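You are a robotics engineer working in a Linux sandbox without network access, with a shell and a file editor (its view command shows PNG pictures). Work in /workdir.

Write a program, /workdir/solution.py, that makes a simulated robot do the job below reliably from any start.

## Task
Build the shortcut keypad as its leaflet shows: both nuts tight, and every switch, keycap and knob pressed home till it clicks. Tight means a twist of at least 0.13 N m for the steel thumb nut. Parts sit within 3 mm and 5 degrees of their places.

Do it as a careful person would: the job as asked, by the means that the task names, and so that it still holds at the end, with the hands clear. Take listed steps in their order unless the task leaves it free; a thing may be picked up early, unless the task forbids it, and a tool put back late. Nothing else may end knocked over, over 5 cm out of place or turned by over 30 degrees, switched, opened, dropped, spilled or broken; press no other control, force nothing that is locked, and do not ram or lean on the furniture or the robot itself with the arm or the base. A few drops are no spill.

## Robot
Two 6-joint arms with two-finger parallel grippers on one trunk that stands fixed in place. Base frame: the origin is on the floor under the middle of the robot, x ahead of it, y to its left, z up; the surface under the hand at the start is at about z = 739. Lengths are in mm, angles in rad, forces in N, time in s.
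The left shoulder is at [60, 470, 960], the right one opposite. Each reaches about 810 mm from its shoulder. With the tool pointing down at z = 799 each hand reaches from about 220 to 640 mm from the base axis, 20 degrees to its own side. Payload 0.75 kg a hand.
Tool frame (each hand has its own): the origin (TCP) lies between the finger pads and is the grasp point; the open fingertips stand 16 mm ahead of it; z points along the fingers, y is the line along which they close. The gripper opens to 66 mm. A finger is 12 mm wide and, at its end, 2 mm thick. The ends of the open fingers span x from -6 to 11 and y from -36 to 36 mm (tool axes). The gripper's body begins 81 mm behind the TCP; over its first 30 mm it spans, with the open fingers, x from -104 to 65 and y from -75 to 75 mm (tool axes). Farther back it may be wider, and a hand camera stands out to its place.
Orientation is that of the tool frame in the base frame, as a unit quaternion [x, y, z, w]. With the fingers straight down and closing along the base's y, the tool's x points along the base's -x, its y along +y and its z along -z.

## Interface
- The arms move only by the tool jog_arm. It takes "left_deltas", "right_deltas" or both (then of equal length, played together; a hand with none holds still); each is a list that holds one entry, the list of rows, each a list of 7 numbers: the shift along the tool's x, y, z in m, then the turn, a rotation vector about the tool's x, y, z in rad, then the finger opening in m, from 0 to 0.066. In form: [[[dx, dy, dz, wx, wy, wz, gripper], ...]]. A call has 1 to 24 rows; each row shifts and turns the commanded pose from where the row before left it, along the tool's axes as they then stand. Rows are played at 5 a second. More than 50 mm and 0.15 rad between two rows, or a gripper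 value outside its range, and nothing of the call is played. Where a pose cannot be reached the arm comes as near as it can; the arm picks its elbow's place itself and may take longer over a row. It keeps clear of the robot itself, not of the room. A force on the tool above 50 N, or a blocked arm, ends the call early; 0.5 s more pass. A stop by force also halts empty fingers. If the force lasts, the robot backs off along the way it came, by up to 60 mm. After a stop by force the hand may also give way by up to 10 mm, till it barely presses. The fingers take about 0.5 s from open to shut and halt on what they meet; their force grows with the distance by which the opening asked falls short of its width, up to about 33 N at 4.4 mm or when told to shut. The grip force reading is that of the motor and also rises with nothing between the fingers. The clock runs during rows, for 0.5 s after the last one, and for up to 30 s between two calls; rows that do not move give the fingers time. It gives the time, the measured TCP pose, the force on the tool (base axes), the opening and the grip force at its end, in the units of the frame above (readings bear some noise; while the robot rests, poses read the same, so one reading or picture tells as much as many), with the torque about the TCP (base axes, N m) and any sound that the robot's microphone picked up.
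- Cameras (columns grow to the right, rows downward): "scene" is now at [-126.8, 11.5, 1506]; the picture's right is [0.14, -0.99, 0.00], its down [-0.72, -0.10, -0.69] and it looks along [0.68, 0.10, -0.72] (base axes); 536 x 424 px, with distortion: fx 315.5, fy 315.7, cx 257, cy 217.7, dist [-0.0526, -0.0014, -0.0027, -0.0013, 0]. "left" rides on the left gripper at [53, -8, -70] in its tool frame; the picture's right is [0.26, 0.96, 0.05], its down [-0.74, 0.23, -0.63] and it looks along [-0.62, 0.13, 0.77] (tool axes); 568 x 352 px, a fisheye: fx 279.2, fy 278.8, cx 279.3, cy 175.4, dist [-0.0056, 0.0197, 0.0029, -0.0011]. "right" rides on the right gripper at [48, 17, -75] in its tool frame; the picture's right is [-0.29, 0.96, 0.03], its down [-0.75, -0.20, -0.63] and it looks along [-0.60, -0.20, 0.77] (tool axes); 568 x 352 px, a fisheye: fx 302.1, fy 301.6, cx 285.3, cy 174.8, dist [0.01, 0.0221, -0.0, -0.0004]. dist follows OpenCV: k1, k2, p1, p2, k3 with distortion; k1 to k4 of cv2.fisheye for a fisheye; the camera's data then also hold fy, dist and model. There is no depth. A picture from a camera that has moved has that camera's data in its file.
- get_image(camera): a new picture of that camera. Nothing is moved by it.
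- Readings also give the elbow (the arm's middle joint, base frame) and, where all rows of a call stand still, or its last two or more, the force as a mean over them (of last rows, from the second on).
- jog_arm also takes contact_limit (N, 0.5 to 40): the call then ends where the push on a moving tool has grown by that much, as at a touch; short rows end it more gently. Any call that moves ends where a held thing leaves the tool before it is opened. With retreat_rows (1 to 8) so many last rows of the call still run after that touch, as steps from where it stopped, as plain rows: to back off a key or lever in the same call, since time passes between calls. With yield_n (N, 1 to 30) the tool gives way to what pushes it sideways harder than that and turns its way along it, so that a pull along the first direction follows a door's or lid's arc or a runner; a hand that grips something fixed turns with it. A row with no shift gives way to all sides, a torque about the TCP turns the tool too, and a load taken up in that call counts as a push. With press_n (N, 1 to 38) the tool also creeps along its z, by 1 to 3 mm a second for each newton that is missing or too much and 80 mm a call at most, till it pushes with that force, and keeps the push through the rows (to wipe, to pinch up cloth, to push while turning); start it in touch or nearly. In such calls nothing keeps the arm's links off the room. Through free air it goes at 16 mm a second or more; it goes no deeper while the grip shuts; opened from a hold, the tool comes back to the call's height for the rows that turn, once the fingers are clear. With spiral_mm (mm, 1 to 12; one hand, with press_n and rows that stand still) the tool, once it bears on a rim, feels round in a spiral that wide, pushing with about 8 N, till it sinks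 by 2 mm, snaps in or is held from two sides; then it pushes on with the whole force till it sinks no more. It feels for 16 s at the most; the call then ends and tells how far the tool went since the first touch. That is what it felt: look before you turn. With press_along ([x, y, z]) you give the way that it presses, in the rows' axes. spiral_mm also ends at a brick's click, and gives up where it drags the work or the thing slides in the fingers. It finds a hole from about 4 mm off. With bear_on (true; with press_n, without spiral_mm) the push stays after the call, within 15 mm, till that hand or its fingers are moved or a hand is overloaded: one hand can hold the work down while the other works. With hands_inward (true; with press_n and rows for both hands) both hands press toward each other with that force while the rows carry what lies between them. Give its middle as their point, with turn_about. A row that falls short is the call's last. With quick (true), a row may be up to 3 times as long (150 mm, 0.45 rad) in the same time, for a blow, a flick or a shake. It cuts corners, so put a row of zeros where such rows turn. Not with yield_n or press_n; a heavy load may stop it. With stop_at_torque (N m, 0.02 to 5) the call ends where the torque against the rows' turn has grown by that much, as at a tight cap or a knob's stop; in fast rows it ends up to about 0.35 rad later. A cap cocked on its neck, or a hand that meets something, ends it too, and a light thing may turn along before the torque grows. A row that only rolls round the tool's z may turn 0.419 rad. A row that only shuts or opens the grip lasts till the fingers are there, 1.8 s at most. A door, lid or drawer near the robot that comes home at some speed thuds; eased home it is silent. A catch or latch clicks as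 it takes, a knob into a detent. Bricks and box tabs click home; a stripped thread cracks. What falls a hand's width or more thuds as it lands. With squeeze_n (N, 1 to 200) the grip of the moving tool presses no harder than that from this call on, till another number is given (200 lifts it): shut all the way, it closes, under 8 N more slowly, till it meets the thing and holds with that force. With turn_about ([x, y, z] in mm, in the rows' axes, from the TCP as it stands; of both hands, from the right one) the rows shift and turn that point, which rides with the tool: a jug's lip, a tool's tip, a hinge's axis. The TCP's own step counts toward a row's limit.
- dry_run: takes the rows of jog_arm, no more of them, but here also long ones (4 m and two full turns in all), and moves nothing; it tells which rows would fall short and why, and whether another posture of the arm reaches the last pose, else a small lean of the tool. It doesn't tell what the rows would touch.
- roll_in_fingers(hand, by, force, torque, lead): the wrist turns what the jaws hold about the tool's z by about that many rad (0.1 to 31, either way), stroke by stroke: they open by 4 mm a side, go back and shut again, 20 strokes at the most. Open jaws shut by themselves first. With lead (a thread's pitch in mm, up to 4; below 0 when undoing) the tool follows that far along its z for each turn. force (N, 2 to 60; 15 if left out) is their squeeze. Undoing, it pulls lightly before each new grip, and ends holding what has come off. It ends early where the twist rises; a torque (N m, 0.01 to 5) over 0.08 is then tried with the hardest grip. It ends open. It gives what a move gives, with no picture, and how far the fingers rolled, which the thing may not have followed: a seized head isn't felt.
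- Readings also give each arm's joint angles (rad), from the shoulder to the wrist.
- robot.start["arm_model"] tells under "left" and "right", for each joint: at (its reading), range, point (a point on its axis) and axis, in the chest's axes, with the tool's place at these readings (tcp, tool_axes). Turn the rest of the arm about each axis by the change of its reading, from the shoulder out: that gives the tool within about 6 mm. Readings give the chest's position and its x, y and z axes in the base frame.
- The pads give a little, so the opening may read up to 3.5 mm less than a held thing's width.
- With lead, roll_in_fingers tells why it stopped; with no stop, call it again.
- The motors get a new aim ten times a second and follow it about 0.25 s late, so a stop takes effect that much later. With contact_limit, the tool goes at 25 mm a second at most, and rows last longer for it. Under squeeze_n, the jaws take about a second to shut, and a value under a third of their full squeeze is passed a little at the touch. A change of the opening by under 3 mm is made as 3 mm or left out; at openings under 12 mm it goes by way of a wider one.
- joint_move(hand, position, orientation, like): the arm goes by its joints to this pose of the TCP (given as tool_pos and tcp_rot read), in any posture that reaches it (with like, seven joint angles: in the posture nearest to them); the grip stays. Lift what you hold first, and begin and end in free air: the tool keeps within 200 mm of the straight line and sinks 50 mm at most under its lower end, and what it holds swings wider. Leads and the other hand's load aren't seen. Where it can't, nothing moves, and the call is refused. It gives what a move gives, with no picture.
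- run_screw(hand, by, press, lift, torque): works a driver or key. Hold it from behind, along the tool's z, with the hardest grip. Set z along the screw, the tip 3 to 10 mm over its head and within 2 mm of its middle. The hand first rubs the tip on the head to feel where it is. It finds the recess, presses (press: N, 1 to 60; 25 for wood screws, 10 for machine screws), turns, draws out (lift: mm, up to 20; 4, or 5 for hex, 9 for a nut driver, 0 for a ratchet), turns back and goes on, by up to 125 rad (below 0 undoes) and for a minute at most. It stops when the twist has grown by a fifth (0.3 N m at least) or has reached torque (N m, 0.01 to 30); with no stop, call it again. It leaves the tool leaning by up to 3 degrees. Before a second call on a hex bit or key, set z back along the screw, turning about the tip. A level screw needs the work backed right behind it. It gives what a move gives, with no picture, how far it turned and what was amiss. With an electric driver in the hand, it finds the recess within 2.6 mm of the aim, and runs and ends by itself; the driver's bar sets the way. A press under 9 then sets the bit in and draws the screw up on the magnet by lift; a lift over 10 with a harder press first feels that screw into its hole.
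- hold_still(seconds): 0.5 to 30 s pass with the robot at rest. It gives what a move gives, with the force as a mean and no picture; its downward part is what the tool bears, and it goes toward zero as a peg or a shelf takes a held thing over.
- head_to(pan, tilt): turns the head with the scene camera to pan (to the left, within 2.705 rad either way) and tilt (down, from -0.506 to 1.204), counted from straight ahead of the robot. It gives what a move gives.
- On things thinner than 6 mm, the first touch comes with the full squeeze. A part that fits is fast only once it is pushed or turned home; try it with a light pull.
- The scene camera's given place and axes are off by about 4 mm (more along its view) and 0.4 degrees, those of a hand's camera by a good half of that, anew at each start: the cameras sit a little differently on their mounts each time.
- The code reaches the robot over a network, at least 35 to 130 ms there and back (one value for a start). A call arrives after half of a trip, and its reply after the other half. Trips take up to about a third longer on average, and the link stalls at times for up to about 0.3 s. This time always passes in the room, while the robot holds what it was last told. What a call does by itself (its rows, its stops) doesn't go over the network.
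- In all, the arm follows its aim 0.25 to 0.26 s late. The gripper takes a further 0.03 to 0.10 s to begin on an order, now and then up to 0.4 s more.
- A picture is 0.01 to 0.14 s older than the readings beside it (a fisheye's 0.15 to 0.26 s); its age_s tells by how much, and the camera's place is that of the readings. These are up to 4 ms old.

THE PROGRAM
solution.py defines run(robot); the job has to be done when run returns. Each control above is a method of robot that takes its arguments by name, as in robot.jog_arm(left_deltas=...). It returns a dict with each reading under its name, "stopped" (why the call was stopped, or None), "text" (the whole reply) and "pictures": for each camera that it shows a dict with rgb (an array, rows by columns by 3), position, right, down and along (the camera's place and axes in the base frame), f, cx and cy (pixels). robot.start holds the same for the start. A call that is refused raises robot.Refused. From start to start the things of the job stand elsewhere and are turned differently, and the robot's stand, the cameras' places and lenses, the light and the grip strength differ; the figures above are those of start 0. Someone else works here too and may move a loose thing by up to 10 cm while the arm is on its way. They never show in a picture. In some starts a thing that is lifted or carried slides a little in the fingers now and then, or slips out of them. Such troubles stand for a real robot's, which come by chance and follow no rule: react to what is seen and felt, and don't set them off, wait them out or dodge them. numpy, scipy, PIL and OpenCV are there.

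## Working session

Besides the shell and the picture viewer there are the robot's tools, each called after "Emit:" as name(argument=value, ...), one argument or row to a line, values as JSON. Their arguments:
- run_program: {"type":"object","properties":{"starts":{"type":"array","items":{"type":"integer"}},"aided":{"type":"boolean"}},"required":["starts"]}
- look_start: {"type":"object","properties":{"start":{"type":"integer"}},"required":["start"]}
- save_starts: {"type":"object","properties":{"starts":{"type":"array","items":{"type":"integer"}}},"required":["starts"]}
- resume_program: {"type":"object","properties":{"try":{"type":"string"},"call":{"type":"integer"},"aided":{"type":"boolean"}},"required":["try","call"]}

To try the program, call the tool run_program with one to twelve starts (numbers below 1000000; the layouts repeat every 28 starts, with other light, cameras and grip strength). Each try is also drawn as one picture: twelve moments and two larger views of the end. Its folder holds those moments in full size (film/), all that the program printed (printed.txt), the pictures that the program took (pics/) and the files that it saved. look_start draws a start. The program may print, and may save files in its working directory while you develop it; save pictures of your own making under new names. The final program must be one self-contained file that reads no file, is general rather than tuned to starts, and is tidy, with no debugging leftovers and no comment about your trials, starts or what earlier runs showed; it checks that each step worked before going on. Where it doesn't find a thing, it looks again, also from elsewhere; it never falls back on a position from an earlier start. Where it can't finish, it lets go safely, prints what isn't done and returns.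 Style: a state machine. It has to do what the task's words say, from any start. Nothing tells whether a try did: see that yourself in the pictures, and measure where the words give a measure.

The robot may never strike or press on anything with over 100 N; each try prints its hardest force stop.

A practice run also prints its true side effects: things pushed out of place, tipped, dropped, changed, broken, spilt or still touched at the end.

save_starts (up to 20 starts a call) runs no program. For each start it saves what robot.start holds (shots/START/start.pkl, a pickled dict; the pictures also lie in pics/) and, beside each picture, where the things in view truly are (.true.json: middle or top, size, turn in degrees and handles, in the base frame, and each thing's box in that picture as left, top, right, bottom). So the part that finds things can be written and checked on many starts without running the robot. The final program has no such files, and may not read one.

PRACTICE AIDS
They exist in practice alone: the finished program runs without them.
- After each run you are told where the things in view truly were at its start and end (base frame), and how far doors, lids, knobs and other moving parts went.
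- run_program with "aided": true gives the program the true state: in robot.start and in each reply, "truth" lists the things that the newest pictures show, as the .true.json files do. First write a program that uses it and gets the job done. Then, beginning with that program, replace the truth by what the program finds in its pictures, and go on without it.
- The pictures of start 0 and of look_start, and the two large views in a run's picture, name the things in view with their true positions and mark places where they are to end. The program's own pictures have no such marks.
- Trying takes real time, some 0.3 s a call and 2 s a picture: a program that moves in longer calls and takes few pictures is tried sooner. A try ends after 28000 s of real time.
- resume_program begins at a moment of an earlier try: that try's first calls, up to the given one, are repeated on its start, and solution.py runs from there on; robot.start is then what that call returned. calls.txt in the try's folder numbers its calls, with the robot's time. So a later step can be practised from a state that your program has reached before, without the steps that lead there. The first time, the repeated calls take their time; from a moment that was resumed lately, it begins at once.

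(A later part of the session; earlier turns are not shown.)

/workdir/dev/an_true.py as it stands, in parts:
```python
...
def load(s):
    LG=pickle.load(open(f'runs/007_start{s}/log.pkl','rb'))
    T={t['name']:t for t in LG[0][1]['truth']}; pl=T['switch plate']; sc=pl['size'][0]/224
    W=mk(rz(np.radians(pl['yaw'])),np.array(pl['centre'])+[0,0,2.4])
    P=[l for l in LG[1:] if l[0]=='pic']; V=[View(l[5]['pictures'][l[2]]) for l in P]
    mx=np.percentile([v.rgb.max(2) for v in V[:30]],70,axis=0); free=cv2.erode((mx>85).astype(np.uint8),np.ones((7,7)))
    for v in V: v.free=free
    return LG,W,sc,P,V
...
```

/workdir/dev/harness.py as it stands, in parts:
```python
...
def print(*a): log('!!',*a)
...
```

```bash
cd /workdir && cat src/c_shapes.py src/e_vision.py src/e_vision2.py; cat dev/full.py dev/mk.sh; cat dev/ed.py
```

```text
# ---------------------------------------------------------------- shapes

class Shape:
    """Points along a thing's edges, with the two faces that meet there, and the convex solids that can hide them."""

    def __init__(self, points, tangents, faces, solids=()):
        self.points, self.tangents, self.faces, self.solids = points, tangents, faces, list(solids)

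    def moved(self, frame):
        turn, shift = frame[:3, :3].T, frame[:3, 3]
        return Shape(self.points @ turn + shift, self.tangents @ turn, self.faces @ turn,
                     [planes @ np.linalg.inv(frame) for planes in self.solids])

    def at(self, *position):
        return self.moved(pose(position=position))

    def crossings(self, points, eye, margin):
        """For each solid: whether the line from each point to the eye passes through it, and by which face and where it leaves."""
        for planes in self.solids:
            here = points @ planes[:, :3].T + planes[:, 3] - margin
            rise = planes[:, :3] @ eye + planes[:, 3] - margin - here
            crossing = -here / np.where(np.abs(rise) < 1e-9, 1e-9, rise)
            exits = np.where(rise > -1e-9, crossing, 1)
            share = exits.min(1)
            yield np.where(rise <= -1e-9, crossing, 0).max(1, initial=0) < share, planes[exits.argmin(1), :3], share

    def hides(self, points, eye):
        return sum(hit for hit, _, _ in self.crossings(points, eye, -0.08)) + np.zeros(len(points)) > 0

    def facing(self, eye):
        return np.einsum("nfk,nk->nf", self.faces, unit(eye - self.points))

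    def outline_from(self, eye, lowest):
        return self.part((self.facing(eye).prod(1) < 0) & (self.points[:, 2] > lowest))

    def behind(self, other):
        return Shape(self.points, self.tangents, self.faces, self.solids + other.solids)

    def part(self, kept):
        return Shape(self.points[kept], self.tangents[kept], self.faces[kept])

    def seen_from(self, eye):
        """The points and tangents of the outlines and creases that show from there."""
        facing = self.facing(eye)
        crease = np.einsum("nk,nk->n", self.faces[:, 0], self.faces[:, 1])
        shown = (facing.max(1) > 0) & ((facing.min(1) <= 0) | (crease > 0.999) | (crease < 0.75) & (facing.min(1) > 0.15))
        shown[shown] = ~self.hides(self.points[shown], eye)
        return self.points[shown], self.tangents[shown]


def union(*shapes):
    return Shape(*(np.concatenate([getattr(shape, name) for shape in shapes]) for name in ("points", "tangents", "faces")),
                 [solid for shape in shapes for solid in shape.solids])


def edges(starts, ends, faces, step, solids=()):
    counts = np.maximum(1, np.round(norm(ends - starts) / step)).astype(int)
    edge = np.repeat(np.arange(len(counts)), counts)
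    share = np.concatenate([(np.arange(count) + 0.5) / count for count in counts])[:, None]
    return Shape(starts[edge] + share * (ends - starts)[edge], unit(ends - starts)[edge], faces[edge], solids)


def solid(*rings, step=1.2):
    """The convex solid over outlines that are stacked from the bottom up."""
    rings = np.array(rings, float)
    onward = np.roll(rings, -1, 1)
    sides = unit(np.cross(onward[1:] - rings[1:] + onward[:-1] - rings[:-1], rings[1:] - rings[:-1]))
    lid = np.broadcast_to(UP, sides[:1].shape)
    stack = np.concatenate([-lid, sides, lid])
    faces = np.concatenate([np.stack([stack[:-1], stack[1:]], 2), np.stack([np.roll(sides, 1, 1), sides], 2)])
    planes = np.concatenate([sides, -(sides * rings[:-1]).sum(2, keepdims=True)], 2).reshape(-1, 4)
    planes = np.vstack([planes, [0, 0, -1, rings[0, 0, 2]], [0, 0, 1, -rings[-1, 0, 2]]])
    return edges(np.concatenate([rings, rings[:-1]]).reshape(-1, 3), np.concatenate([onward, rings[1:]]).reshape(-1, 3),
                 faces.reshape(-1, 2, 3), step, [planes])


def mark(ring, step=1.2):
    """The rim of a hole or of a print on a top face."""
    return edges(ring, np.roll(ring, -1, 0), np.broadcast_to(UP, (len(ring), 2, 3)), step)


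def oblong(length, width, z, x=0.0, y=0.0):
    return np.array([[1, -1, 0], [1, 1, 0], [-1, 1, 0], [-1, -1, 0]]) * [length / 2, width / 2, 0] + [x, y, z]


def square(width, z, x=0.0, y=0.0):
    return oblong(width, width, z, x, y)


def circle(diameter, z, x=0.0, y=0.0, corners=12):
    angles = np.arange(corners) * 2 * np.pi / corners
    return np.stack([np.cos(angles), np.sin(angles), 0 * angles], 1) * diameter / 2 / np.cos(np.pi / corners) + [x, y, z]


def cylinder(diameter, bottom, top, x=0.0, y=0.0, corners=12, step=2.5):
    return solid(circle(diameter, bottom, x, y, corners), circle(diameter, top, x, y, corners), step=step)


# ---------------------------------------------------------------- vision

class View:
    """A picture, with the pose of its camera and the pixels that the hand leaves clear."""

    def __init__(self, picture, arm=None):
        self.lens, self.arm = picture, arm
        self.image = cv2.GaussianBlur(picture["rgb"].astype(np.float32), (0, 0), 0.7)
        self.clear = np.ones(self.image.shape[:2], np.uint8)
        if arm:
            self.joints = arm.joints
            self.clear = cv2.circle(0 * self.clear, (round(picture["cx"]), round(picture["cy"])),
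                                    round(1.08 * picture["f"]), 1, -1)

    @property
    def camera(self):
        return self.arm.true_forward(self.joints)[0] @ self.arm.mount if self.arm else camera_pose(self.lens)

    def pixels(self, points):
        """Where points in the camera's frame show."""
        lens, k = self.lens, self.lens["dist"]
        x, y, z = np.moveaxis(points, -1, 0)
        if lens["model"] == "fisheye":
            radius = np.hypot(x, y) + 1e-12
            angle = np.minimum(np.arctan2(radius, z), 1.7)
            gain = angle * np.polyval([*k[3::-1], 1], angle ** 2) / radius
            u, v = x * gain, y * gain
        else:
            x, y = x / z, y / z
            r2 = x * x + y * y
            gain = np.polyval([k[4], k[1], k[0], 1], r2)
            u = x * gain + 2 * k[2] * x * y + k[3] * (r2 + 2 * x * x)
            v = y * gain + 2 * k[3] * x * y + k[2] * (r2 + 2 * y * y)
        return np.stack([lens["f"] * u + lens["cx"], lens["fy"] * v + lens["cy"]], -1)

    def colours(self, pixels):
        return cv2.remap(self.image, pixels.astype(np.float32), None, cv2.INTER_LINEAR)

    def shows(self, pixels):
        return cv2.remap(self.clear, pixels.astype(np.float32), None, cv2.INTER_NEAREST)

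    def cover(self, points, margin=2):
        """Marks what lies behind the convex hull of points in the camera's frame as hidden."""
        hull = cv2.convexHull(self.pixels(points).round().astype(np.int32))
        cv2.fillConvexPoly(self.clear, hull, 0)
        cv2.polylines(self.clear, [hull], True, 0, 2 * margin - 1)

    def flatten(self, plane, half, cell):
        """The picture, and what of it is clear, laid on the xy plane of a pose in the camera's frame."""
        y, x = np.mgrid[-half[1]:half[1] + 1, -half[0]:half[0] + 1] * cell
        pixels = self.pixels(apply(plane, np.stack([x, y, 0 * x], -1)))
        return self.colours(pixels), self.shows(pixels)


def gradient_products(image):
    dx, dy = cv2.Sobel(image, -1, 1, 0) / 8, cv2.Sobel(image, -1, 0, 1) / 8
    return (np.einsum("ijk,ijk->ij", a, b) for a, b in ((dx, dx), (dy, dy), (dx, dy)))


def edge_directions(image, clear, faint=5.0):
    """At each pixel the doubled angle of the colour gradient, as a vector that is 1 long on a plain edge."""
    xx, yy, xy = gradient_products(image)
    weight = cv2.erode(clear, np.ones((3, 3))) / (xx + yy + faint ** 2)
    return cv2.GaussianBlur(np.dstack([xx - yy, 2 * xy]) * weight[..., None], (0, 0), 0.8)


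def edge_template(shape, eye, height, cell):
    """A shape's visible edges as they fall on the level plane at that height: their cells and doubled angles."""
    points, tangents = shape.seen_from(eye)
    flat, onward = ((eye + (p - eye) * (height - eye[2]) / (p[:, 2:] - eye[2]))[:, :2] for p in (points, points + tangents))
    angle = 2 * heading((onward - flat).T)
    return np.round(flat / cell).astype(int), -np.stack([np.cos(angle), np.sin(angle)], 1)


def search(view, shape, guess, radius, cell, yaws, sizes=(1.0,)):
    """The pose near the guess, both in the camera's frame, at which the shape's edges match best, and the score."""
    eye, height = inverse(guess)[:3, 3], np.median(shape.points[:, 2])
    changes = [level((eye[2] - height) * (1 - 1 / size) * unit(eye) / unit(eye)[2], yaw) for size in sizes for yaw in yaws]
    templates = [edge_template(shape.moved(change), eye, height, cell) for change in changes]
    half = np.max([np.abs(cells).max(0, initial=1) for cells, _ in templates], 0)
    steps = (np.divide(radius, cell) + 1).astype(int)
    directions = edge_directions(*view.flatten(guess @ pose(position=UP * height), half + steps, cell))
    best = (-1.0, guess)
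    for change, (cells, angles) in zip(changes, templates):
        template = np.zeros((*(2 * half[::-1] + 1), 2), np.float32)
        np.add.at(template, tuple((cells + half).T[::-1]), angles / len(cells))
        _, score, _, place = cv2.minMaxLoc(cv2.matchTemplate(directions, template, cv2.TM_CCORR))
        if score > best[0]:
            best = (score, guess @ shifted(change, np.r_[np.subtract(place, steps) * cell, 0]))
    return best


def nearest_edges(view, pixels, along, reach):
    """For each pixel the best edge across its line: the shift to it, how plain it is, and whether all is in view."""
    across = along[:, ::-1] * [1, -1]
    shifts = np.arange(-reach - 1, reach + 1.01, 0.5)
    line = pixels[:, None] + shifts[:, None] * across[:, None]
    profile = sum(view.colours(line + side * along[:, None]) for side in (-1, 0, 1)) / 3
    slope, shifts = norm(profile[:, 2:] - profile[:, :-2]), shifts[2:-2]
    before, here, after = slope[:, :-2], slope[:, 1:-1], slope[:, 2:]
    merit = ((here >= before) & (here > after)) * np.sqrt(here) * np.exp(-0.6 * (shifts / reach) ** 2)
    best = (np.arange(len(pixels)), merit.argmax(1))
    fraction = 0.25 * (before - after)[best] / np.minimum((before - 2 * here + after)[best], -1e-6)
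    plain = (merit[best] > 0) * here[best] ** 2 / (here[best] ** 2 + 6.0 ** 2)
    return across, shifts[best[1]] + fraction * (plain > 0), plain, view.shows(line).min(1) > 0


class Fit:
    """A shape's pose in the camera's frame, drawn onto the picture's edges against a prior."""

    STEPS = np.array([0.01, 0.01, 0.01, 1e-4, 1e-4, 1e-4])

    def __init__(self, view, shape, start, prior, covariance, reaches=(5, 3, 2, 2)):
        stiffness = np.linalg.inv(covariance)
        self.change, self.covariance = pose_vector(inverse(prior) @ start), covariance
        self.pose, self.support, self.in_view = start, 0.0, 0.0
        for reach in reaches:
            points, tangents = shape.seen_from(inverse(self.pose)[:3, 3])
            pixels = view.pixels(apply(self.pose, points))
            along = unit(view.pixels(apply(self.pose, points + 0.2 * tangents)) - pixels)
            across, shifts, plain, shown = nearest_edges(view, pixels, along, reach)
            self.in_view = shown.mean()
            if shown.sum() < 10:
                self.support = 0.0
                return
            worth = plain * shown * min(1.0, 40 / shown.sum()) / 0.5 ** 2

            def misses(step):
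                moved = view.pixels(apply(prior @ small_pose(self.change + step), points))
                return ((moved - pixels) * across).sum(1) - shifts

            for _ in range(3):
                miss, jacobian = derivative(misses, self.STEPS)
                weighted = jacobian.T * worth / (1 + (miss / (0.3 * reach)) ** 2) ** 2
                self.covariance = np.linalg.inv(weighted @ jacobian + stiffness)
                self.change = self.change - self.covariance @ (weighted @ miss + stiffness @ self.change)
            self.pose = prior @ small_pose(self.change)
        self.points, self.hits = points[shown], (plain * np.exp(-0.5 * (misses(0) / 0.7) ** 2))[shown]
        self.support = self.hits.mean()


def unexplained(view, shape, frame, spot):
    """The share of the contrast round a spot that a shape's shaded faces leave unexplained, all in the camera's frame."""
    window, cell, half = pose(rot(swing_between(UP, unit(spot))), spot), 0.55, 30
    image, clear = view.flatten(window, (half, half), cell)
    y, x = np.mgrid[-half:half + 1, -half:half + 1] * cell
    beyond = apply(inverse(frame), 1.5 * apply(window, np.dstack([x, y, 0 * x]))).reshape(-1, 3)
    hits, normals, shares = map(np.array, zip(*shape.crossings(beyond, inverse(frame)[:3, 3], 0.0)))
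    foremost = hits & (hits * shares == (hits * shares).max(0))
    shading = np.dstack([hits, normals, np.abs(normals).max(-1) > 0.999]) * foremost[..., None]
    shading = cv2.GaussianBlur(np.hstack(shading).reshape(*x.shape, -1), (0, 0), norm(spot) / view.lens["f"] / cell)
    covered = shading[..., ::5].sum(-1)
    ground = np.dstack([1 + 0 * x, x / half, y / half, cv2.GaussianBlur(covered, (0, 0), 5)]) * (1 - covered[..., None])
    used = (clear > 0) & (np.hypot(x, y) < half * cell)
    if used.sum() < 500:
        return 1.0
    terms, colours = np.dstack([shading, ground])[used], np.sqrt(image[used])
    weights = np.linalg.solve(terms.T @ terms + 1e-3 * np.eye(terms.shape[1]), terms.T @ colours)
    return ((colours - terms @ weights).var(0).sum() + 0.01) / (colours.var(0).sum() + 0.01)


def follow(views, shape, frame, scale, radius, yaws, doubt, noise=1.3, sizes=(1.0,)):
    """Finds a shape in the first picture and refines its pose in the others. Gives the pose and each picture's fit."""
    covariance, fits = np.diag(np.square(doubt)), []
    for view in views:
        expected = resized(inverse(view.camera) @ frame, 1 / scale)
        cell = max(0.6, norm(expected[:3, 3]) / view.lens["f"], norm(shape.points).max() / 120)
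        start = search(view, shape, expected, radius, cell, yaws, sizes)[1]
        fit = Fit(view, shape, start, expected if fits else start, covariance, (3, 2, 2))
        if fit.support > 0.3 or not fits:
            frame, covariance = view.camera @ resized(fit.pose, scale), fit.covariance + np.diag([noise ** 2] * 3 + [0] * 3)
        radius, yaws, sizes = 4 * noise, [0], [1]
        fits.append(fit)
    return frame, fits


# ---------------------------------------------------------------- the first look, with the head's camera

BENCH = 739.0      # about the height of the bench


def find_boards(picture, bench=BENCH):
    """Rough poses of the circuit board, the base and the plate; the first two may be off by a half turn."""
    view, poses = View(picture), []
    (red, green, blue), brightness = np.moveaxis(view.image, -1, 0), view.image.max(-1) + 5
    wood = np.median(view.flatten(inverse(view.camera) @ pose(position=[420, 0, bench]), (15, 30), 10)[0], (0, 1))
    purple = np.clip((np.minimum(red, blue) - green) / brightness * 6 - 0.3, 0, 1)
    grey = np.clip(np.minimum(3.6 - 4 * brightness / wood.max(), 1.5 - 2.5 * np.abs(red - blue) / np.ptp(wood)), 0, 1)
    pitted = np.clip(3.6 - 4 * brightness / cv2.morphologyEx(brightness, cv2.MORPH_CLOSE, np.ones((1, 9))), 0, 1)
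    for likeness, shape, height, turn in ((purple, mark(oblong(224, 58.1, 0), 4), 10, np.pi),
                                          (grey, mark(oblong(233, 67, 9), 4), 0, np.pi),
                                          (pitted, plate_holes(), 12, 2 * np.pi)):
        view.image = np.dstack([40 * likeness] * 3)
        guess = inverse(view.camera) @ pose(position=[440, 0, bench + height])
        _, seen = search(view, shape, guess, (220, 400), 3.2, np.arange(0, turn, 0.045), (0.93, 0.98))
        view.cover(apply(seen, shape.points), 3)
        poses.append(scaled_to_height(view.camera, seen, bench + height)[0])
    return poses


def scaled_to_height(camera, seen, height):
    """The pose and size that look like the seen one, with the origin at that height."""
    size = (height - camera[2, 3]) / (camera[2, :3] @ seen[:3, 3])
    return camera @ resized(seen, size), size


def find_leaflet(picture, bench, width=440):
    """The pose and width of the leaflet, which leans back behind the work."""
    view, shape = View(picture), leaflet_shape(width)
    guesses = [level([600, 0, bench], yaw - np.pi / 2) @ pose(rot([LEAFLET_SLOPE, 0, 0])) for yaw in spaced(0.36, 0.06)]
    _, seen = max((search(view, shape, inverse(view.camera) @ guess, (300, 140), 6, [0], 1 + spaced(0.2, 0.025))
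                       for guess in guesses), key=lambda found: found[0])
    fit = Fit(view, shape, seen, seen, np.diag(np.square([10, 10, 30, 0.01, 0.04, 0.03])))
    frame, size = scaled_to_height(view.camera, fit.pose, bench)
    return frame, width * size




SKIPPED=[]
def until(j):
    if j.state is State.CHOOSE and j.step.setbacks>=6 and j.step in j.steps or j.state is State.CHECK and j.step.setbacks>=5:
        if j.step.kind in BOARDS or len(SKIPPED)>=3: return True
        SKIPPED.append(j.step); log('!! SKIP',j.step); j.steps.remove(j.step)
        if j.step.kind is SWITCH: j.steps=[s for s in j.steps if not (s.kind is KEYCAP and s.number==j.step.number)]
        j.step=j.steps[0] if j.steps else j.step
        return State.CHOOSE
def run(robot):
    drive(Job(begin(robot)), until)
#!/bin/bash
cd /workdir; cat src/*.py dev/rec.py dev/harness.py "$@" > solution.py; python3 -m py_compile solution.py
def sub(p,*pairs):
    import glob
    p=glob.glob('/workdir/src/'+p+'*')[0] if '/' not in p else p
    s=open(p).read()
    for a,b in zip(pairs[::2],pairs[1::2]):
        assert a in s,(p,a); s=s.replace(a,b)
    open(p,'w').write(s)
def block(p,start,end,new):
    import glob
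    p=glob.glob('/workdir/src/'+p+'*')[0]
    s=open(p).read(); a=s.index(start); b=s.index(end,a+1); open(p,'w').write(s[:a]+new+s[b:])
```

```bash
cd /workdir && cat dev/harness.py; cat dev/rp.py; cat dev/w.sh; ls dev tmp | head -120 | tr '\n' ' '
```

```text
# ---- dev harness (after rec.py)
import builtins, traceback
OUT=None; ROBOT=None
def log(*a):
    builtins.print(ROBOT.n,'t%.0f'%ROBOT.t,*a,file=OUT,flush=True)
def print(*a): log('!!',*a)
_KINDS={k.name:k for k in BOARDS+SMALL_PARTS}
class _P(pickle.Pickler):
    def persistent_id(s,o):
        if o is ROBOT: return ('robot',)
        if isinstance(o,Kind): return ('kind',o.name)
        if isinstance(o,Lie): return ('lie',o.kind.name,o.kind.lies.index(o))
        if isinstance(o,State): return ('state',o.name)
        if isinstance(o,(Fit,View)): return ('none',)
        if isinstance(o,type) and globals().get(o.__name__) is o and o.__module__==Rec.__module__: return ('g',o.__name__)
        return None
class _U(pickle.Unpickler):
    def persistent_load(s,p): return {'robot':lambda:ROBOT,'kind':lambda:_KINDS[p[1]],'lie':lambda:_KINDS[p[1]].lies[p[2]],'state':lambda:State[p[1]],'none':lambda:None,'g':lambda:globals()[p[1]]}[p[0]]()
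import gzip
def save_state(obj,tag=''):
    with gzip.open('dbg/state_%d_%s.pkl'%(ROBOT.n,tag),'wb',1) as f: _P(f).dump(obj)
def load_state(run,call,tag='*'):
    import glob
    if ROBOT: ROBOT.n=call
    return _U(gzip.open(sorted(glob.glob(f'/workdir/runs/{run}/dbg/state_{call}_{tag}.pkl'),key=os.path.getmtime)[0],'rb')).load()
def begin(robot):
    global OUT,ROBOT
    OUT=open('out.txt','w'); ROBOT=Rec(robot); os.makedirs('dbg',exist_ok=True); return ROBOT
DEG=np.array([1,1,1,57.3,57.3,57.3])
def tru(name,near=None):
    c=[t for t in ROBOT.truth or [] if name in t['name']]
    if near is not None: c=sorted((t for t in c if norm(np.array(t['centre'])-near)<40),key=lambda t:norm(np.array(t['centre'])-near))
    return c[0] if c else None
def true_pose(t): return level([*t['centre'][:2],t['foot_top_z'][0]],np.radians(t['yaw']))
def brief(t): return t and '| %s %d %d z%d yaw%d tilt%d'%(t['name'][:9],*t['centre'][:2],t['foot_top_z'][0]-(tru('keypad base') or t)['foot_top_z'][0],t['yaw'],t['tilt'])
def _wrap(cls,name,after):
    f=getattr(cls,name)
    def g(self,*a,**k):
        r=f(self,*a,**k)
        if ROBOT: after(self,r,*a,**k)
        return r
    setattr(cls,name,g)
def _fit(self,f,view):
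    nm='keypad' if self is JOB.keypad else 'tips' if not self.of_kit else 'part' if self is JOB.cell.part else 'board'
    if f.support>0:
        if JOB.state.name not in ('LOOK_ROUND','SURVEY') and (f.support<0.5 or f.surprise>2.5): log('   fit',nm,'s%.2f v%.2f m%.1f'%(f.support,f.in_view,f.surprise),(f.change*DEG).round(1))
        ROBOT.put('fit',{'n':ROBOT.n,'name':nm,'s':f.support},(view.pixels(apply(f.pose,f.points)).astype(np.float32),f.hits.astype(np.float32)))
_wrap(Thing,'fit',_fit)
def _move(self,r,*t,**k):
    m=self.miss(t[-1],PINCH)
    if norm(m[:3])>4 and JOB.state.name not in ('LOOK_ROUND','SURVEY','FIND') or norm(m[:3])>12: log('   move',self.side,t[-1][:3,3].round(),'miss',m[:3].round(1))
_wrap(Arm,'move',_move)
_wrap(Arm,'settle',lambda s,r,t,point=PINCH,*a,**k:r or log('   unsettled',s.miss(t,point)))
_wrap(Arm,'grip',lambda s,r,o:o==0 and JOB.state.name!='TIGHTEN' and log('   gap',r))
_wrap(Arm,'press',lambda s,r,p,*f:log('   press',f[-1],where(),s.reply[s.side+'_contact_force']))
_wrap(Arm,'roll',lambda s,r,a:s.twist>0.1 and log('   twist q%.2f %.3f gap %.1f'%(s.joints[5],s.twist,s.gap)))
def where():
    j=JOB; k=j.keypad
    return (pose_vector(inverse(k.at(*j.step.place)@j.target)@j.thing.pose)*DEG/[1,1,k.scale,1,1,1]).round(1)
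def _work(self,r,arm,held=None,k=1):
    if held:
        j=JOB; t=tru({'switch':'key switch'}.get(j.step.kind.name,j.step.kind.name),held.pose[:3,3])
        log('  at',where(),*([(apply(inverse(j.keypad.at(*s)),held.at(*s)[:3,3])/held.scale).round(1) for s in STUDS] if j.step.kind in BOARDS else []),brief(t))
_wrap(Cell,'look_at_work',_work)
def desc(s): return '%s %.2f tip%.1f %s col%d %.2f'%(s.best.lie.kind.name,s.best.score,s.best.lie.tip,(s.position-[0,0,JOB.room.bench]).round(1),s.best.unlike.argmin()+1,s.doubt)
_wrap(Cell,'inspect',lambda c,s,*a:log('  inspect',desc(s)))
def instrument(job,until=None):
    global JOB
    JOB=job
    for st in State:
        def make(f,st):
            def g(self):
                if st.name in ('CHOOSE','PLAN','CARRY','SEAT','THREAD','START_THREAD','TIGHTEN','PUSH_HOME','PRESS','SLIDE','RECOVER','SURVEY','SET_DOWN','CHECK'): save_state(self,st.name)
                u=until and until(self)
                if isinstance(u,State): return u
                if u or os.path.exists('/workdir/STOP'): return None
                if st.name not in ('CHOOSE','PLAN','TICK_OFF'): log(st.name,self.step,'cpu%.0f'%time.process_time())
                try: r=f(self)
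                finally:
                    if st.name=='CHECK': log('  sits',(pose_vector(inverse(self.keypad.at(*self.step.place))@self.thing.pose)*DEG/[1,1,self.keypad.scale,1,1,1]).round(1),brief(tru(self.step.kind.name.replace('switch','key switch') if self.step.kind is SWITCH else self.step.kind.name,self.thing.pose[:3,3])))
                if st.name=='PLAN' and r==State.PICK:
                    P=self.thing.pose@self.grasp
                    log('PLAN',self.arm.side,'direct' if self.direct else 'via %s'%self.target[:2,3].round(),'lean %.2f'%np.arcsin(-P[2,0]),'at',P[:3,3].round(),'hind %.2f'%self.room.hindrance(P,hand_points(opening_for(self.step.kind))))
                if st.name=='SURVEY':
                    L=self.loose_parts(); log(' parts',len(L),'of',len(self.cell.sightings),'missing',[str(s) for s in self.steps if s.kind in SMALL_PARTS and s not in L],'worst %.2f'%max([0]+[v.unlike(s) for s,v in L.items()]),'scale %.3f'%self.keypad.scale)
                if st.name=='MAKE_ROOM': log(' keypad',self.keypad.pose[:2,3].round(),'->',self.goal[:2,3].round())
                return r
            return g
        setattr(Job,st.name.lower(),make(getattr(Job,st.name.lower()),st))
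def drive(job,until=None):
    instrument(job,until)
    try: job.run()
    except Exception: log('!! CRASH',traceback.format_exc())
    log('END')
def resume(robot,run,call,tag='*'):
    robot=begin(robot); job=load_state(run,call,tag)
    for a in job.cell.arms: c=a.clicked; a.note(robot.start); a.clicked=c
    return job
Arm.clicked=False
# offline replay: feeds recorded replies to a saved job state (valid while the calls' kinds stay the same)
exec(open('/workdir/dev/off.py').read())
for _f in ('rec','harness'): exec(compile(open(f'/workdir/dev/{_f}.py').read(),_f,'exec'))
class Done(Exception): pass
_RECS={}
def calls_of(run):
    if run not in _RECS: _RECS.clear(); _RECS[run]={r['n']:(n,kw,r) for n,kw,r in load_rec(run,False) if isinstance(r,dict)}
    return _RECS[run]
class Replay:
    class Refused(Exception): pass
    def __init__(s,run,n): s.C=calls_of(run); s.n=n; s.t=0; s.truth=None; s.fits=[]
    def put(s,name,kw,r): s.fits.append((kw,r))
    def __getattr__(s,name):
        if name.startswith('__'): raise AttributeError(name)
        def f(**kw):
            s.n+=1; n,_,r=s.C[s.n]
            if n!=name: raise Done((s.n,n,name))
            s.t=r.get('t',s.t); s.truth=r.get('truth') or s.truth
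            return {**r,'pictures':{k:{**c,'rgb':cv2.imdecode(c['png'],1)} for k,c in r['pictures'].items()}}
        return f
def replay(run,call,tag='*'):
    global ROBOT,OUT,JOB
    ROBOT=Replay(run,call); OUT=sys.stdout if os.environ.get("V") else open(os.devnull,"w"); JOB=load_state(run,call,tag); return JOB
def view_at(job,n):
    C=ROBOT.C; arm=next(a for a in job.cell.arms if a.side==C[n][1]['camera']); m=max(k for k in C if k<n and C[k][0]=='jog_arm')
    arm.note(C[m][2]); ROBOT.n=n-1; return job.cell.look(arm)
def states(run,tag): return sorted(int(f.split('_')[-1-len(tag.split('_'))]) for f in glob.glob(f'/workdir/runs/{run}/dbg/state_*[0-9]_{tag}.pkl'))
def survey_views(run,k=0):
    a=states(run,'SURVEY')[k]; b=min(n for n in states(run,'CHOOSE') if n>a); j=replay(run,b,'CHOOSE'); C=ROBOT.C
    V=[]
    for n in range(a+1,b+1):
        if C[n][0]=='get_image': V.append(view_at(j,n)); V[-1].n=n
    return j,V
#!/bin/bash
# w.sh run from to [grep -v]
awk -v a=$2 -v b=$3 '$1>=a && $1<=b' /workdir/runs/$1/out.txt | sed 's/  */ /g; s/ cpu[0-9]*//; s/\[ /[/g; s/ t[0-9]* / /' | grep -v "${4:-CARRY\|PICK\|move }" | cut -c1-120
dev: an_true.py biasfit.py cal.py cal13.py cal2.py calls.py cases.py cls.py col.py col2.py col3.py cs.py ed.py er.py ex1.py ex10.py ex11.py ex12.py ex2.py ex3.py ex4.py ex5.py ex6.py ex7.py ex8.py ex9.py ex_base.py exlib.py fitdims.py fric.py full.py geo.py gp.py harness.py kin.py lag.py lib.py mk.sh mkcases_survey.py mon.sh mont.py o.sh off.py plot.py pr.py ps.py rec.py rp.py sd.py shapes0.py show.py st.py stack.py sv.py svt.py t_head.py tm.py to.py tr.py tw.py tw2.py util.py vis0.py w.sh where.py zb.py zb2.py zm.py  tmp: a.png a.py a.txt an.py an2.py b.png b.py b.txt bare.py blob.py blob2.py c.py cases_042_start29.pkl cases_042_start31.pkl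 cases_042_start32.pkl cases_042_start37.pkl cases_043_start28.pkl cases_043_start30.pkl cases_043_start33.pkl cases_043_start34.pkl cases_043_start38.pkl cases_043_start41.pkl col_042_start29.pkl col_042_start31.pkl col_042_start32.pkl col_042_start37.pkl col_043_start28.pkl col_043_start30.pkl col_043_start33.pkl col_043_start34.pkl col_043_start38.pkl col_043_start41.pkl d.py e.py fmask.pkl fr.pkl fviews.pkl h.png h.py leaf.pkl m.png m0.png m1.png m2.png mem.log n.py o.txt press.pkl press2.pkl 
```

```bash
cd /workdir; ls -t tmp | head -8; python3 -c "
import pickle,numpy as np
d=pickle.load(open('tmp/press2.pkl','rb')); print(type(d),len(d)); 
a=np.array(d) if not isinstance(d,dict) else None
print(a.shape if a is not None else d.keys()); print(a[:5])"
```

```text
mem.log
press2.pkl
t.py
m.png
b.png
a.png
press.pkl
src_044
<class 'list'> 70Traceback (most recent call last):
  File "<string>", line 4, in <module>
    a=np.array(d) if not isinstance(d,dict) else None
      ~~~~~~~~^^^
ValueError: setting an array element with a sequence. The requested array has an inhomogeneous shape after 2 dimensions. The detected shape was (70, 4) + inhomogeneous part.
```

```bash
cd /workdir && grep -l press2 tmp/*.py dev/*.py; cat $(grep -l press2 tmp/*.py dev/*.py | head -1); cat dev/pr.py; cat dev/rec.py
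```

```text
tmp/t.py
exec(open('/workdir/dev/rp.py').read())
rows=pickle.load(open('tmp/press.pkl','rb')); out=[]
for run,st,nm,side,z,q in rows:
    if len(q)<4: continue
    n0=max(n for n in states(run,st) if n<q[0,7]); j=replay(run,n0,st); C=ROBOT.C; arm=next(a for a in j.cell.arms if a.side==side); cmd=arm.command; aim=arm.aim; seq=[]
    for n in range(n0+1,int(q[-1,7])+1):
        if C[n][0]!='jog_arm': continue
        for r in C[n][1].get(side+'_deltas',[[]])[0]: cmd=cmd@small_pose(np.r_[np.array(r[:3])*1000,r[3:6]]); aim=arm.chain.solve(cmd,aim)
        arm.note(C[n][2])
        if n>=q[0,7]-1:
            W=np.r_[C[n][2][side+'_contact_force'],1000*np.array(C[n][2][side+'_torque'])]; T,J=arm.chain.forward(arm.joints); R=rot_z(-heading(T[:3,3]-arm.chain.shoulder))
            seq.append(np.r_[(aim-arm.joints+arm.droop(arm.joints))[[1,2,4]]*1000,-(J.T@W)[[1,2,4]]/1000,(R@W[:3])[[0,2]],(R@W[3:])[1]/1000,arm.joints[[1,2,4]]*1000,(R@arm.tool[:3,2])[0]])
    out.append((run,st,nm,np.array(seq)))
pickle.dump(out,open('tmp/press2.pkl','wb'))
for run,st,nm,s in out:
    if run[-2:]=='35' and nm in('switch7','switch4') or run[-2:]=='36' and nm=='keycap3':
        s[:,9:12]-=s[0,9:12]; builtins.print(run,st,nm); builtins.print(s.round(1))
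import sys,glob,re,numpy as np
for pat in sys.argv[1:]:
  for d in sorted(glob.glob('/workdir/runs/'+pat)):
    L=open(d+'/out.txt').read().split('\n'); out=[]
    for i,l in enumerate(L):
        w=l.split()
        if len(w)>2 and w[2] in('PRESS','PUSH_HOME'):
            s=(w[3][0:2]+w[4]) if w[2]=='PRESS' else '+'; last='-'; snap=False
            for x in L[i+1:]:
                v=x.split()
                if len(v)>2 and v[2].isupper(): break
                if 'snap' in x: snap=1
                if 'stopped in' in x and '>>' in x: last+='STOP'
                if len(v)>2 and v[2]=='press' and snap!=2:
                    f=float(v[3]); F=np.array([float(a) for a in re.findall(r'\[(.*?)\]',x)[-1].split(',')])
                    if f==round(f) and f>2: last='%d/%d'%(f,np.linalg.norm(F))+('' if norm_ok(F) else '(h%d)'%np.hypot(*F[:2])) if (norm_ok:=lambda F:np.hypot(*F[:2])<15) else ''
                    if snap: snap=2
            out.append(s+':'+last+('*' if snap else ''))
    print(d[-7:],' '.join(out).replace(' +','+'))
# ---- dev recorder
import pickle, os, time, sys
np.set_printoptions(precision=2,suppress=True,linewidth=220)
class Rec:
    def __init__(s,robot):
        s.r=robot; s.start=robot.start; s.Refused=robot.Refused; s.n=0; s.f=open('rec.pkl','wb'); s.put('start',{},robot.start); s.truth=robot.start.get('truth'); s.t=0
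    def put(s,name,kw,r):
        if isinstance(r,dict):
            r=dict(r); r['n']=s.n; r['pictures']={k:{**{a:b for a,b in c.items() if a!='rgb'},'png':cv2.imencode('.png',c['rgb'],[cv2.IMWRITE_PNG_COMPRESSION,1])[1]} for k,c in r.get('pictures',{}).items()}
        pickle.dump((name,kw,r),s.f); s.f.flush()
    def __getattr__(s,name):
        if name.startswith('__'): raise AttributeError(name)
        def f(**kw):
            s.n+=1
            try: r=getattr(s.r,name)(**kw)
            except s.Refused as e:
                s.put(name,kw,'refused: %s'%e); raise
            s.put(name,kw,r); s.t=r.get('t',s.t)
            if r.get('truth'): s.truth=r['truth']
            if name!='get_image' and extra(r) and globals().get('OUT'): log('   >>',extra(r))
            return r
        return f
def extra(r):
    keep=[l for l in r['text'].split('\n') if not l.startswith(('t:','left_','right_','chest','head pan','left joints','right joints','stops so far'))]
    return ' | '.join(keep)
```

```bash
cd /workdir && cat > tmp/t2.py <<'E'
import pickle,numpy as np
np.set_printoptions(precision=2,suppress=True,linewidth=200)
d=pickle.load(open('tmp/press2.pkl','rb'))
X=[];G=[]
for run,st,nm,s in d:
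    k=s[:,7].argmax()+1
    s=s[:k]
    if len(s)<4: continue
    s=s[1:]; X.append(s-s.mean(0)); G.append((run,st,nm,s))
A=np.vstack(X)
for j in range(3):
    print(j,'K',(A[:,j]@A[:,3+j])/(A[:,j]@A[:,j])*1000, 'inv',(A[:,3+j]@A[:,3+j])/(A[:,j]@A[:,3+j])*1000,'r',np.corrcoef(A[:,j],A[:,3+j])[0,1])
    print('  multi',np.linalg.lstsq(A[:,:3],A[:,3+j],rcond=None)[0]*1000)
for run,st,nm,s in G[::6]:
    s=s.copy(); s[:,9:12]-=s[0,9:12]; print(run[-2:],st,nm); print(s[[0,len(s)//2,-1]].round(1))
E
python3 tmp/t2.py
```

```text
0 K 253.58469600491173 inv 286.67036179082396 r 0.9405245209303525
  multi [200.99 117.69 -13.91]
1 K 369.50280134892733 inv 529.3397534183463 r 0.8354906850715855
  multi [ 78.32 178.88 106.29]
2 K 164.85419960406497 inv 326.9183003903906 r 0.7101177876266908
  multi [-22.24 111.36 114.06]
28 PRESS switch3
[[ 52.   24.    0.   10.6   7.    1.6   7.2  16.4  -0.3   0.    0.    0.   -0. ]
 [ 66.9  26.6   5.2   9.5   3.9  -0.6  -4.7  18.   -0.5  -2.8   5.4  -5.5  -0. ]
 [ 80.6  31.7   8.7  17.7  10.9   1.9   8.5  28.7  -0.5  -6.5  13.  -13.7  -0. ]]
30 PRESS switch2
[[52.5 21.5 15.7 11.5 10.4  3.3 17.3 14.3 -0.1  0.   0.   0.   0.3]
 [64.  31.5 16.9 14.9 13.3  3.9 21.9 18.9 -0.   0.7  2.8 -1.7  0.3]
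 [79.4 36.3 24.6 16.8 13.4  3.6 17.  23.1 -0.4 -1.1  9.1 -8.4  0.3]]
30 PRESS switch4
[[54.8 27.3 18.8 12.9 11.   4.5 20.6 15.   0.1  0.   0.   0.   0.2]
 [69.8 33.8 27.1 15.  12.2  4.7 20.6 18.1 -0.2 -0.9  2.5 -1.9  0.2]
 [83.4 39.9 35.6 15.6 12.3  4.9 18.1 18.9 -0.7 -1.5  7.4 -5.7  0.2]]
30 PRESS keycap1
[[57.6 36.2 20.9 10.5  5.6  0.8 -2.6 16.  -0.5  0.   0.   0.   0.5]
 [75.9 37.4 37.4 15.6 11.9  4.6 19.7 17.6 -0.3 -1.5  3.5  1.9  0.5]
 [87.7 52.5 35.4 16.  11.   3.7 11.5 20.1 -0.7  0.4  1.8 15.8  0.5]]
30 PRESS keycap6
[[ 55.7  20.3   9.4   8.5   4.4   0.5  -0.3  13.9  -0.5   0.    0.    0.    0. ]
 [ 67.9  30.2  10.9  14.4  11.2   4.2  20.9  18.2   0.   -0.7   3.4  -2.7   0. ]
 [ 78.3  31.   18.   12.8   8.    1.9   7.1  19.   -0.5   1.6  13.9 -11.1   0. ]]
35 PUSH_HOME switch3
[[39.7 22.   3.5  8.1  5.2  1.3  3.2 12.7 -0.2  0.   0.   0.   0.2]
 [56.4 21.  21.5 12.  10.3  3.9 17.7 15.6  0.  -2.7  5.  -3.3  0.2]
 [69.3 27.8 25.8 16.6 14.   5.2 23.  21.8  0.  -4.8 11.1 -4.5  0.2]]
36 PRESS switch6
[[54.4 22.  18.7 11.5  9.8  3.6 14.  15.1 -0.3  0.   0.   0.   0.3]
 [67.2 31.8 19.6 14.8 11.4  3.8 12.9 21.  -0.5 -2.2  3.3  8.   0.3]
 [79.7 40.5 27.4 19.3 15.5  5.2 19.5 26.7 -0.5 -4.1  5.9 14.2  0.3]]
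36 PRESS keycap6
[[51.2 19.6  5.  10.7  7.   1.5  5.8 17.8 -0.1  0.   0.   0.   0. ]
 [61.5 31.   3.5 12.6  8.6  1.9  8.5 20.6 -0.1 -0.   0.4 -0.4  0. ]
 [73.2 32.4 10.3 14.4 10.   2.5 10.  23.  -0.3  0.5  6.3 -6.5  0. ]]
36 PUSH_HOME knob2
[[ 36.6  20.   -4.2  10.1   7.    1.5   9.   16.2   0.4   0.    0.    0.   -0. ]
 [ 53.3  19.7   0.9  11.4   6.9   1.1   4.9  18.9  -0.   -2.9   5.8  -5.6   0. ]
 [ 62.8  28.8   0.9  14.1   8.6   1.4   6.6  23.2  -0.1  -2.9  10.  -11.6   0. ]]
40 PRESS switch5
[[54.6 25.8 17.1  9.   5.6  1.6  2.5 13.4 -0.6  0.   0.   0.   0.2]
 [67.3 36.3 21.9 14.7 13.5  6.  26.6 16.1 -0.2  0.4 -1.1  2.6  0.2]
 [82.5 40.4 34.1 17.6 15.4  6.6 27.6 20.2 -0.4 -1.3  2.5 -1.1  0.2]]
```

```bash
cd /workdir && grep -n "switch 7" runs/044_start35/out.txt | head -8; dev/w.sh 044_start35 1120 1175
```

```text
425:1123 t1908 FIND switch 7 cpu122
428:1127 t1913 PICK switch 7 cpu122
430:1138 t1925 CARRY switch 7 cpu122
435:1143 t1934 SEAT switch 7 cpu123
439:1148 t1944 PRESS switch 7 cpu124
445:1155 t1954 CHECK switch 7 cpu124
451:1160 t1963 !! switch 7: it does not sit at its place
452:1160 t1963 RECOVER switch 7 cpu125
1120 >> heard: snap
1120 press 20 [-6. -2.5 17.6 0.2 2.7 -0.8] [7.9, -10.5, 17.8]
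1121 press 1.0 [-6.7 -3. 17.3 -0.1 2.9 -1. ] [-8.4, 11.9, 4.3]
1123 CHECK switch 6
1123 sits [-6.7 -2. 17.1 0.1 2.9 -1. ] | red key s 401 -52 z16 yaw15 tilt0
1123 FIND switch 7
1127 inspect switch 0.85 tip0.0 [380. 134.5 0.1] col7 -0.00
1127 PLAN left direct lean -0.40 at [389. 131. 762.] hind 0.00
1137 gap 12.0
1141 fit part s0.41 v0.68 m1.7 [-0.6 -0.3 3.9 0. -1.5 0.2]
1141 fit keypad s0.60 v0.65 m7.7 [-5.1 -2.7 -0.3 -0.1 0.3 -0.4]
1141 at [-6.2 -2.6 46.8 0.1 -1.4 0.5] | white key 411 -79 z42 yaw-164 tilt4
1143 at [-2.9 -0. 33.3 -0.6 -0.2 1.1] | white key 408 -76 z29 yaw-164 tilt5
1143 SEAT switch 7
1145 at [0.3 -2.8 23.3 -2.6 -1.2 -0. ] | white key 409 -72 z20 yaw-166 tilt5
1148 fit part s0.48 v0.65 m0.8 [0.2 0. -0.4 -0.6 0.4 0.1]
1148 at [0.4 0.2 20.4 -1.9 -0.7 0.3] | white key 406 -73 z18 yaw-166 tilt7
1148 PRESS switch 7
1149 press 8 [1.1 0.5 20.3 -1.5 -0.9 0.3] [-0.9, 0.3, 10.6]
1150 press 14 [2.1 0.8 20.4 -1.2 -1. 0.1] [12.3, -17.4, 13.9]
1151 press 20 [5.9 2.3 19.7 -0.6 -2. 0.2] [5.9, -9.0, 20.8]
1152 press 26 [10.9 4.8 19. 0.1 -3. 0. ] [18.2, -25.8, 25.8]
1153 press 1.0 [12. 5.6 18.8 0.3 -3.3 0.1] [-2.9, 4.1, 6.0]
1155 CHECK switch 7
1160 fit keypad s0.26 v0.36 m6.1 [-2.1 -4.6 -1.5 -0.2 0.2 -0.6]
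1160 fit keypad s0.56 v0.33 m3.0 [-10.5 -3.8 -0.1 0. 0. -1.2]
1160 fit part s0.38 v1.00 m3.0 [-5.6 1.1 1.7 -0.8 -2.3 0. ]
1160 fit part s0.33 v1.00 m1.3 [2.2 2.3 -4.3 0.2 -0.4 -0.2]
1160 sits [0. 0. 17.8 0. 0. 0. ] | red key s 394 -43 z16 yaw13 tilt0
1160 !! switch 7: it does not sit at its place
1160 RECOVER switch 7
1167 FIND switch 7
1171 inspect thumb nut 0.53 tip1.6 [526.8 -422.1 -4.6] col1 1.46
```

```bash
cd /workdir && cat > tmp/t2.py <<'E'
import pickle,numpy as np
np.set_printoptions(precision=2,suppress=True,linewidth=200)
d=pickle.load(open('tmp/press2.pkl','rb'))
for run,st,nm,s in d:
    if run[-2:]=='35' and nm in ('switch7','switch5'):
        s=s.copy(); print(s[0,9:12]); s[:,9:12]-=s[0,9:12]; print(run[-2:],st,nm); print(s.round(1))
E
python3 tmp/t2.py
```

```text
[1000.19  947.78  850.15]
35 PRESS switch7
[[41.6 22.6 14.6  7.   3.9  1.  -0.7 10.6 -0.4  0.   0.   0.   0.4]
 [57.9 29.8 28.2 13.  11.5  5.3 21.3 13.9 -0.3 -0.7  0.2  6.1  0.4]
 [74.7 36.8 28.1 15.7 11.   4.  10.8 20.8 -0.7 -3.6  2.9 24.7  0.4]
 [91.7 39.9 37.6 22.3 18.6  7.8 31.5 25.8 -0.4 -9.3 11.5 44.1  0.3]
 [25.6  9.2 -3.2  3.   0.8 -0.4 -5.   6.  -0.2 -9.7 11.4 50.5  0.3]]
```

```bash
cd /workdir && python3 - <<'E'
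import json,glob
for f in glob.glob('shots/28/pics/*scene*.true.json')+glob.glob('shots/28/*scene*.true.json'):
    d=json.load(open(f)); d=d if isinstance(d,list) else d.get('things',d)
    for t in d: print(t['name'],t['centre'],t.get('size'))
E
cat dev/ex12.py | head -30
```

```text
keypad base [575.0, 106.0, 753.0] [226.0, 65.0, 29.0]
keypad circuit board [401.0, -58.0, 749.0] [215.0, 56.0, 20.0]
switch plate [367.0, 244.0, 762.0] [215.0, 56.0, 5.0]
steel thumb nut [446.0, 207.0, 744.0] [15.0, 15.0, 10.0]
steel thumb nut [393.0, 99.0, 744.0] [15.0, 15.0, 10.0]
pink key switch [510.0, 263.0, 748.0] [15.0, 15.0, 17.0]
orange key switch [465.0, 1.0, 748.0] [15.0, 15.0, 17.0]
yellow key switch [437.0, 255.0, 748.0] [15.0, 15.0, 17.0]
red key switch [591.0, 410.0, 748.0] [15.0, 15.0, 17.0]
green key switch [428.0, 313.0, 748.0] [15.0, 15.0, 17.0]
blue key switch [308.0, 205.0, 748.0] [15.0, 15.0, 17.0]
white key switch [424.0, 392.0, 748.0] [15.0, 15.0, 17.0]
pink keycap [600.0, 325.0, 744.0] [17.0, 17.0, 9.0]
orange keycap [612.0, -80.0, 744.0] [17.0, 17.0, 9.0]
yellow keycap [476.0, -33.0, 744.0] [17.0, 17.0, 9.0]
red keycap [565.0, -49.0, 744.0] [17.0, 17.0, 9.0]
def run(robot):
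    robot=begin(robot); c=Cell(robot)
    c.first_look()
    c.keypad.name='base'; c.plate.name='plate'; c.circuit_board.name='board'
    for a in c.arms: c.calibrate(a)
    c.place_leaflet(); r=c.room
    save_state(c,'calibrated')
    for j,y in enumerate((-360,-180,0,180,360)):
        for x in (250,350,450,550,660)[::(-1)**j]:
            c.track_boards(c.view_of([x,y,r.bench],240))
        if j in (1,3):
            p=apply(r.leaflet,DRAWING_PLACE*r.leaflet_width); a=c.arms[j==1]
            c.track_boards(c.view_of(p,230,turn=-heading(p-a.chain.shoulder),lean=0.2,slant=0.75,arms=[a]))
    for a in c.arms: c.park(a)
    save_state(c,'surveyed')
```

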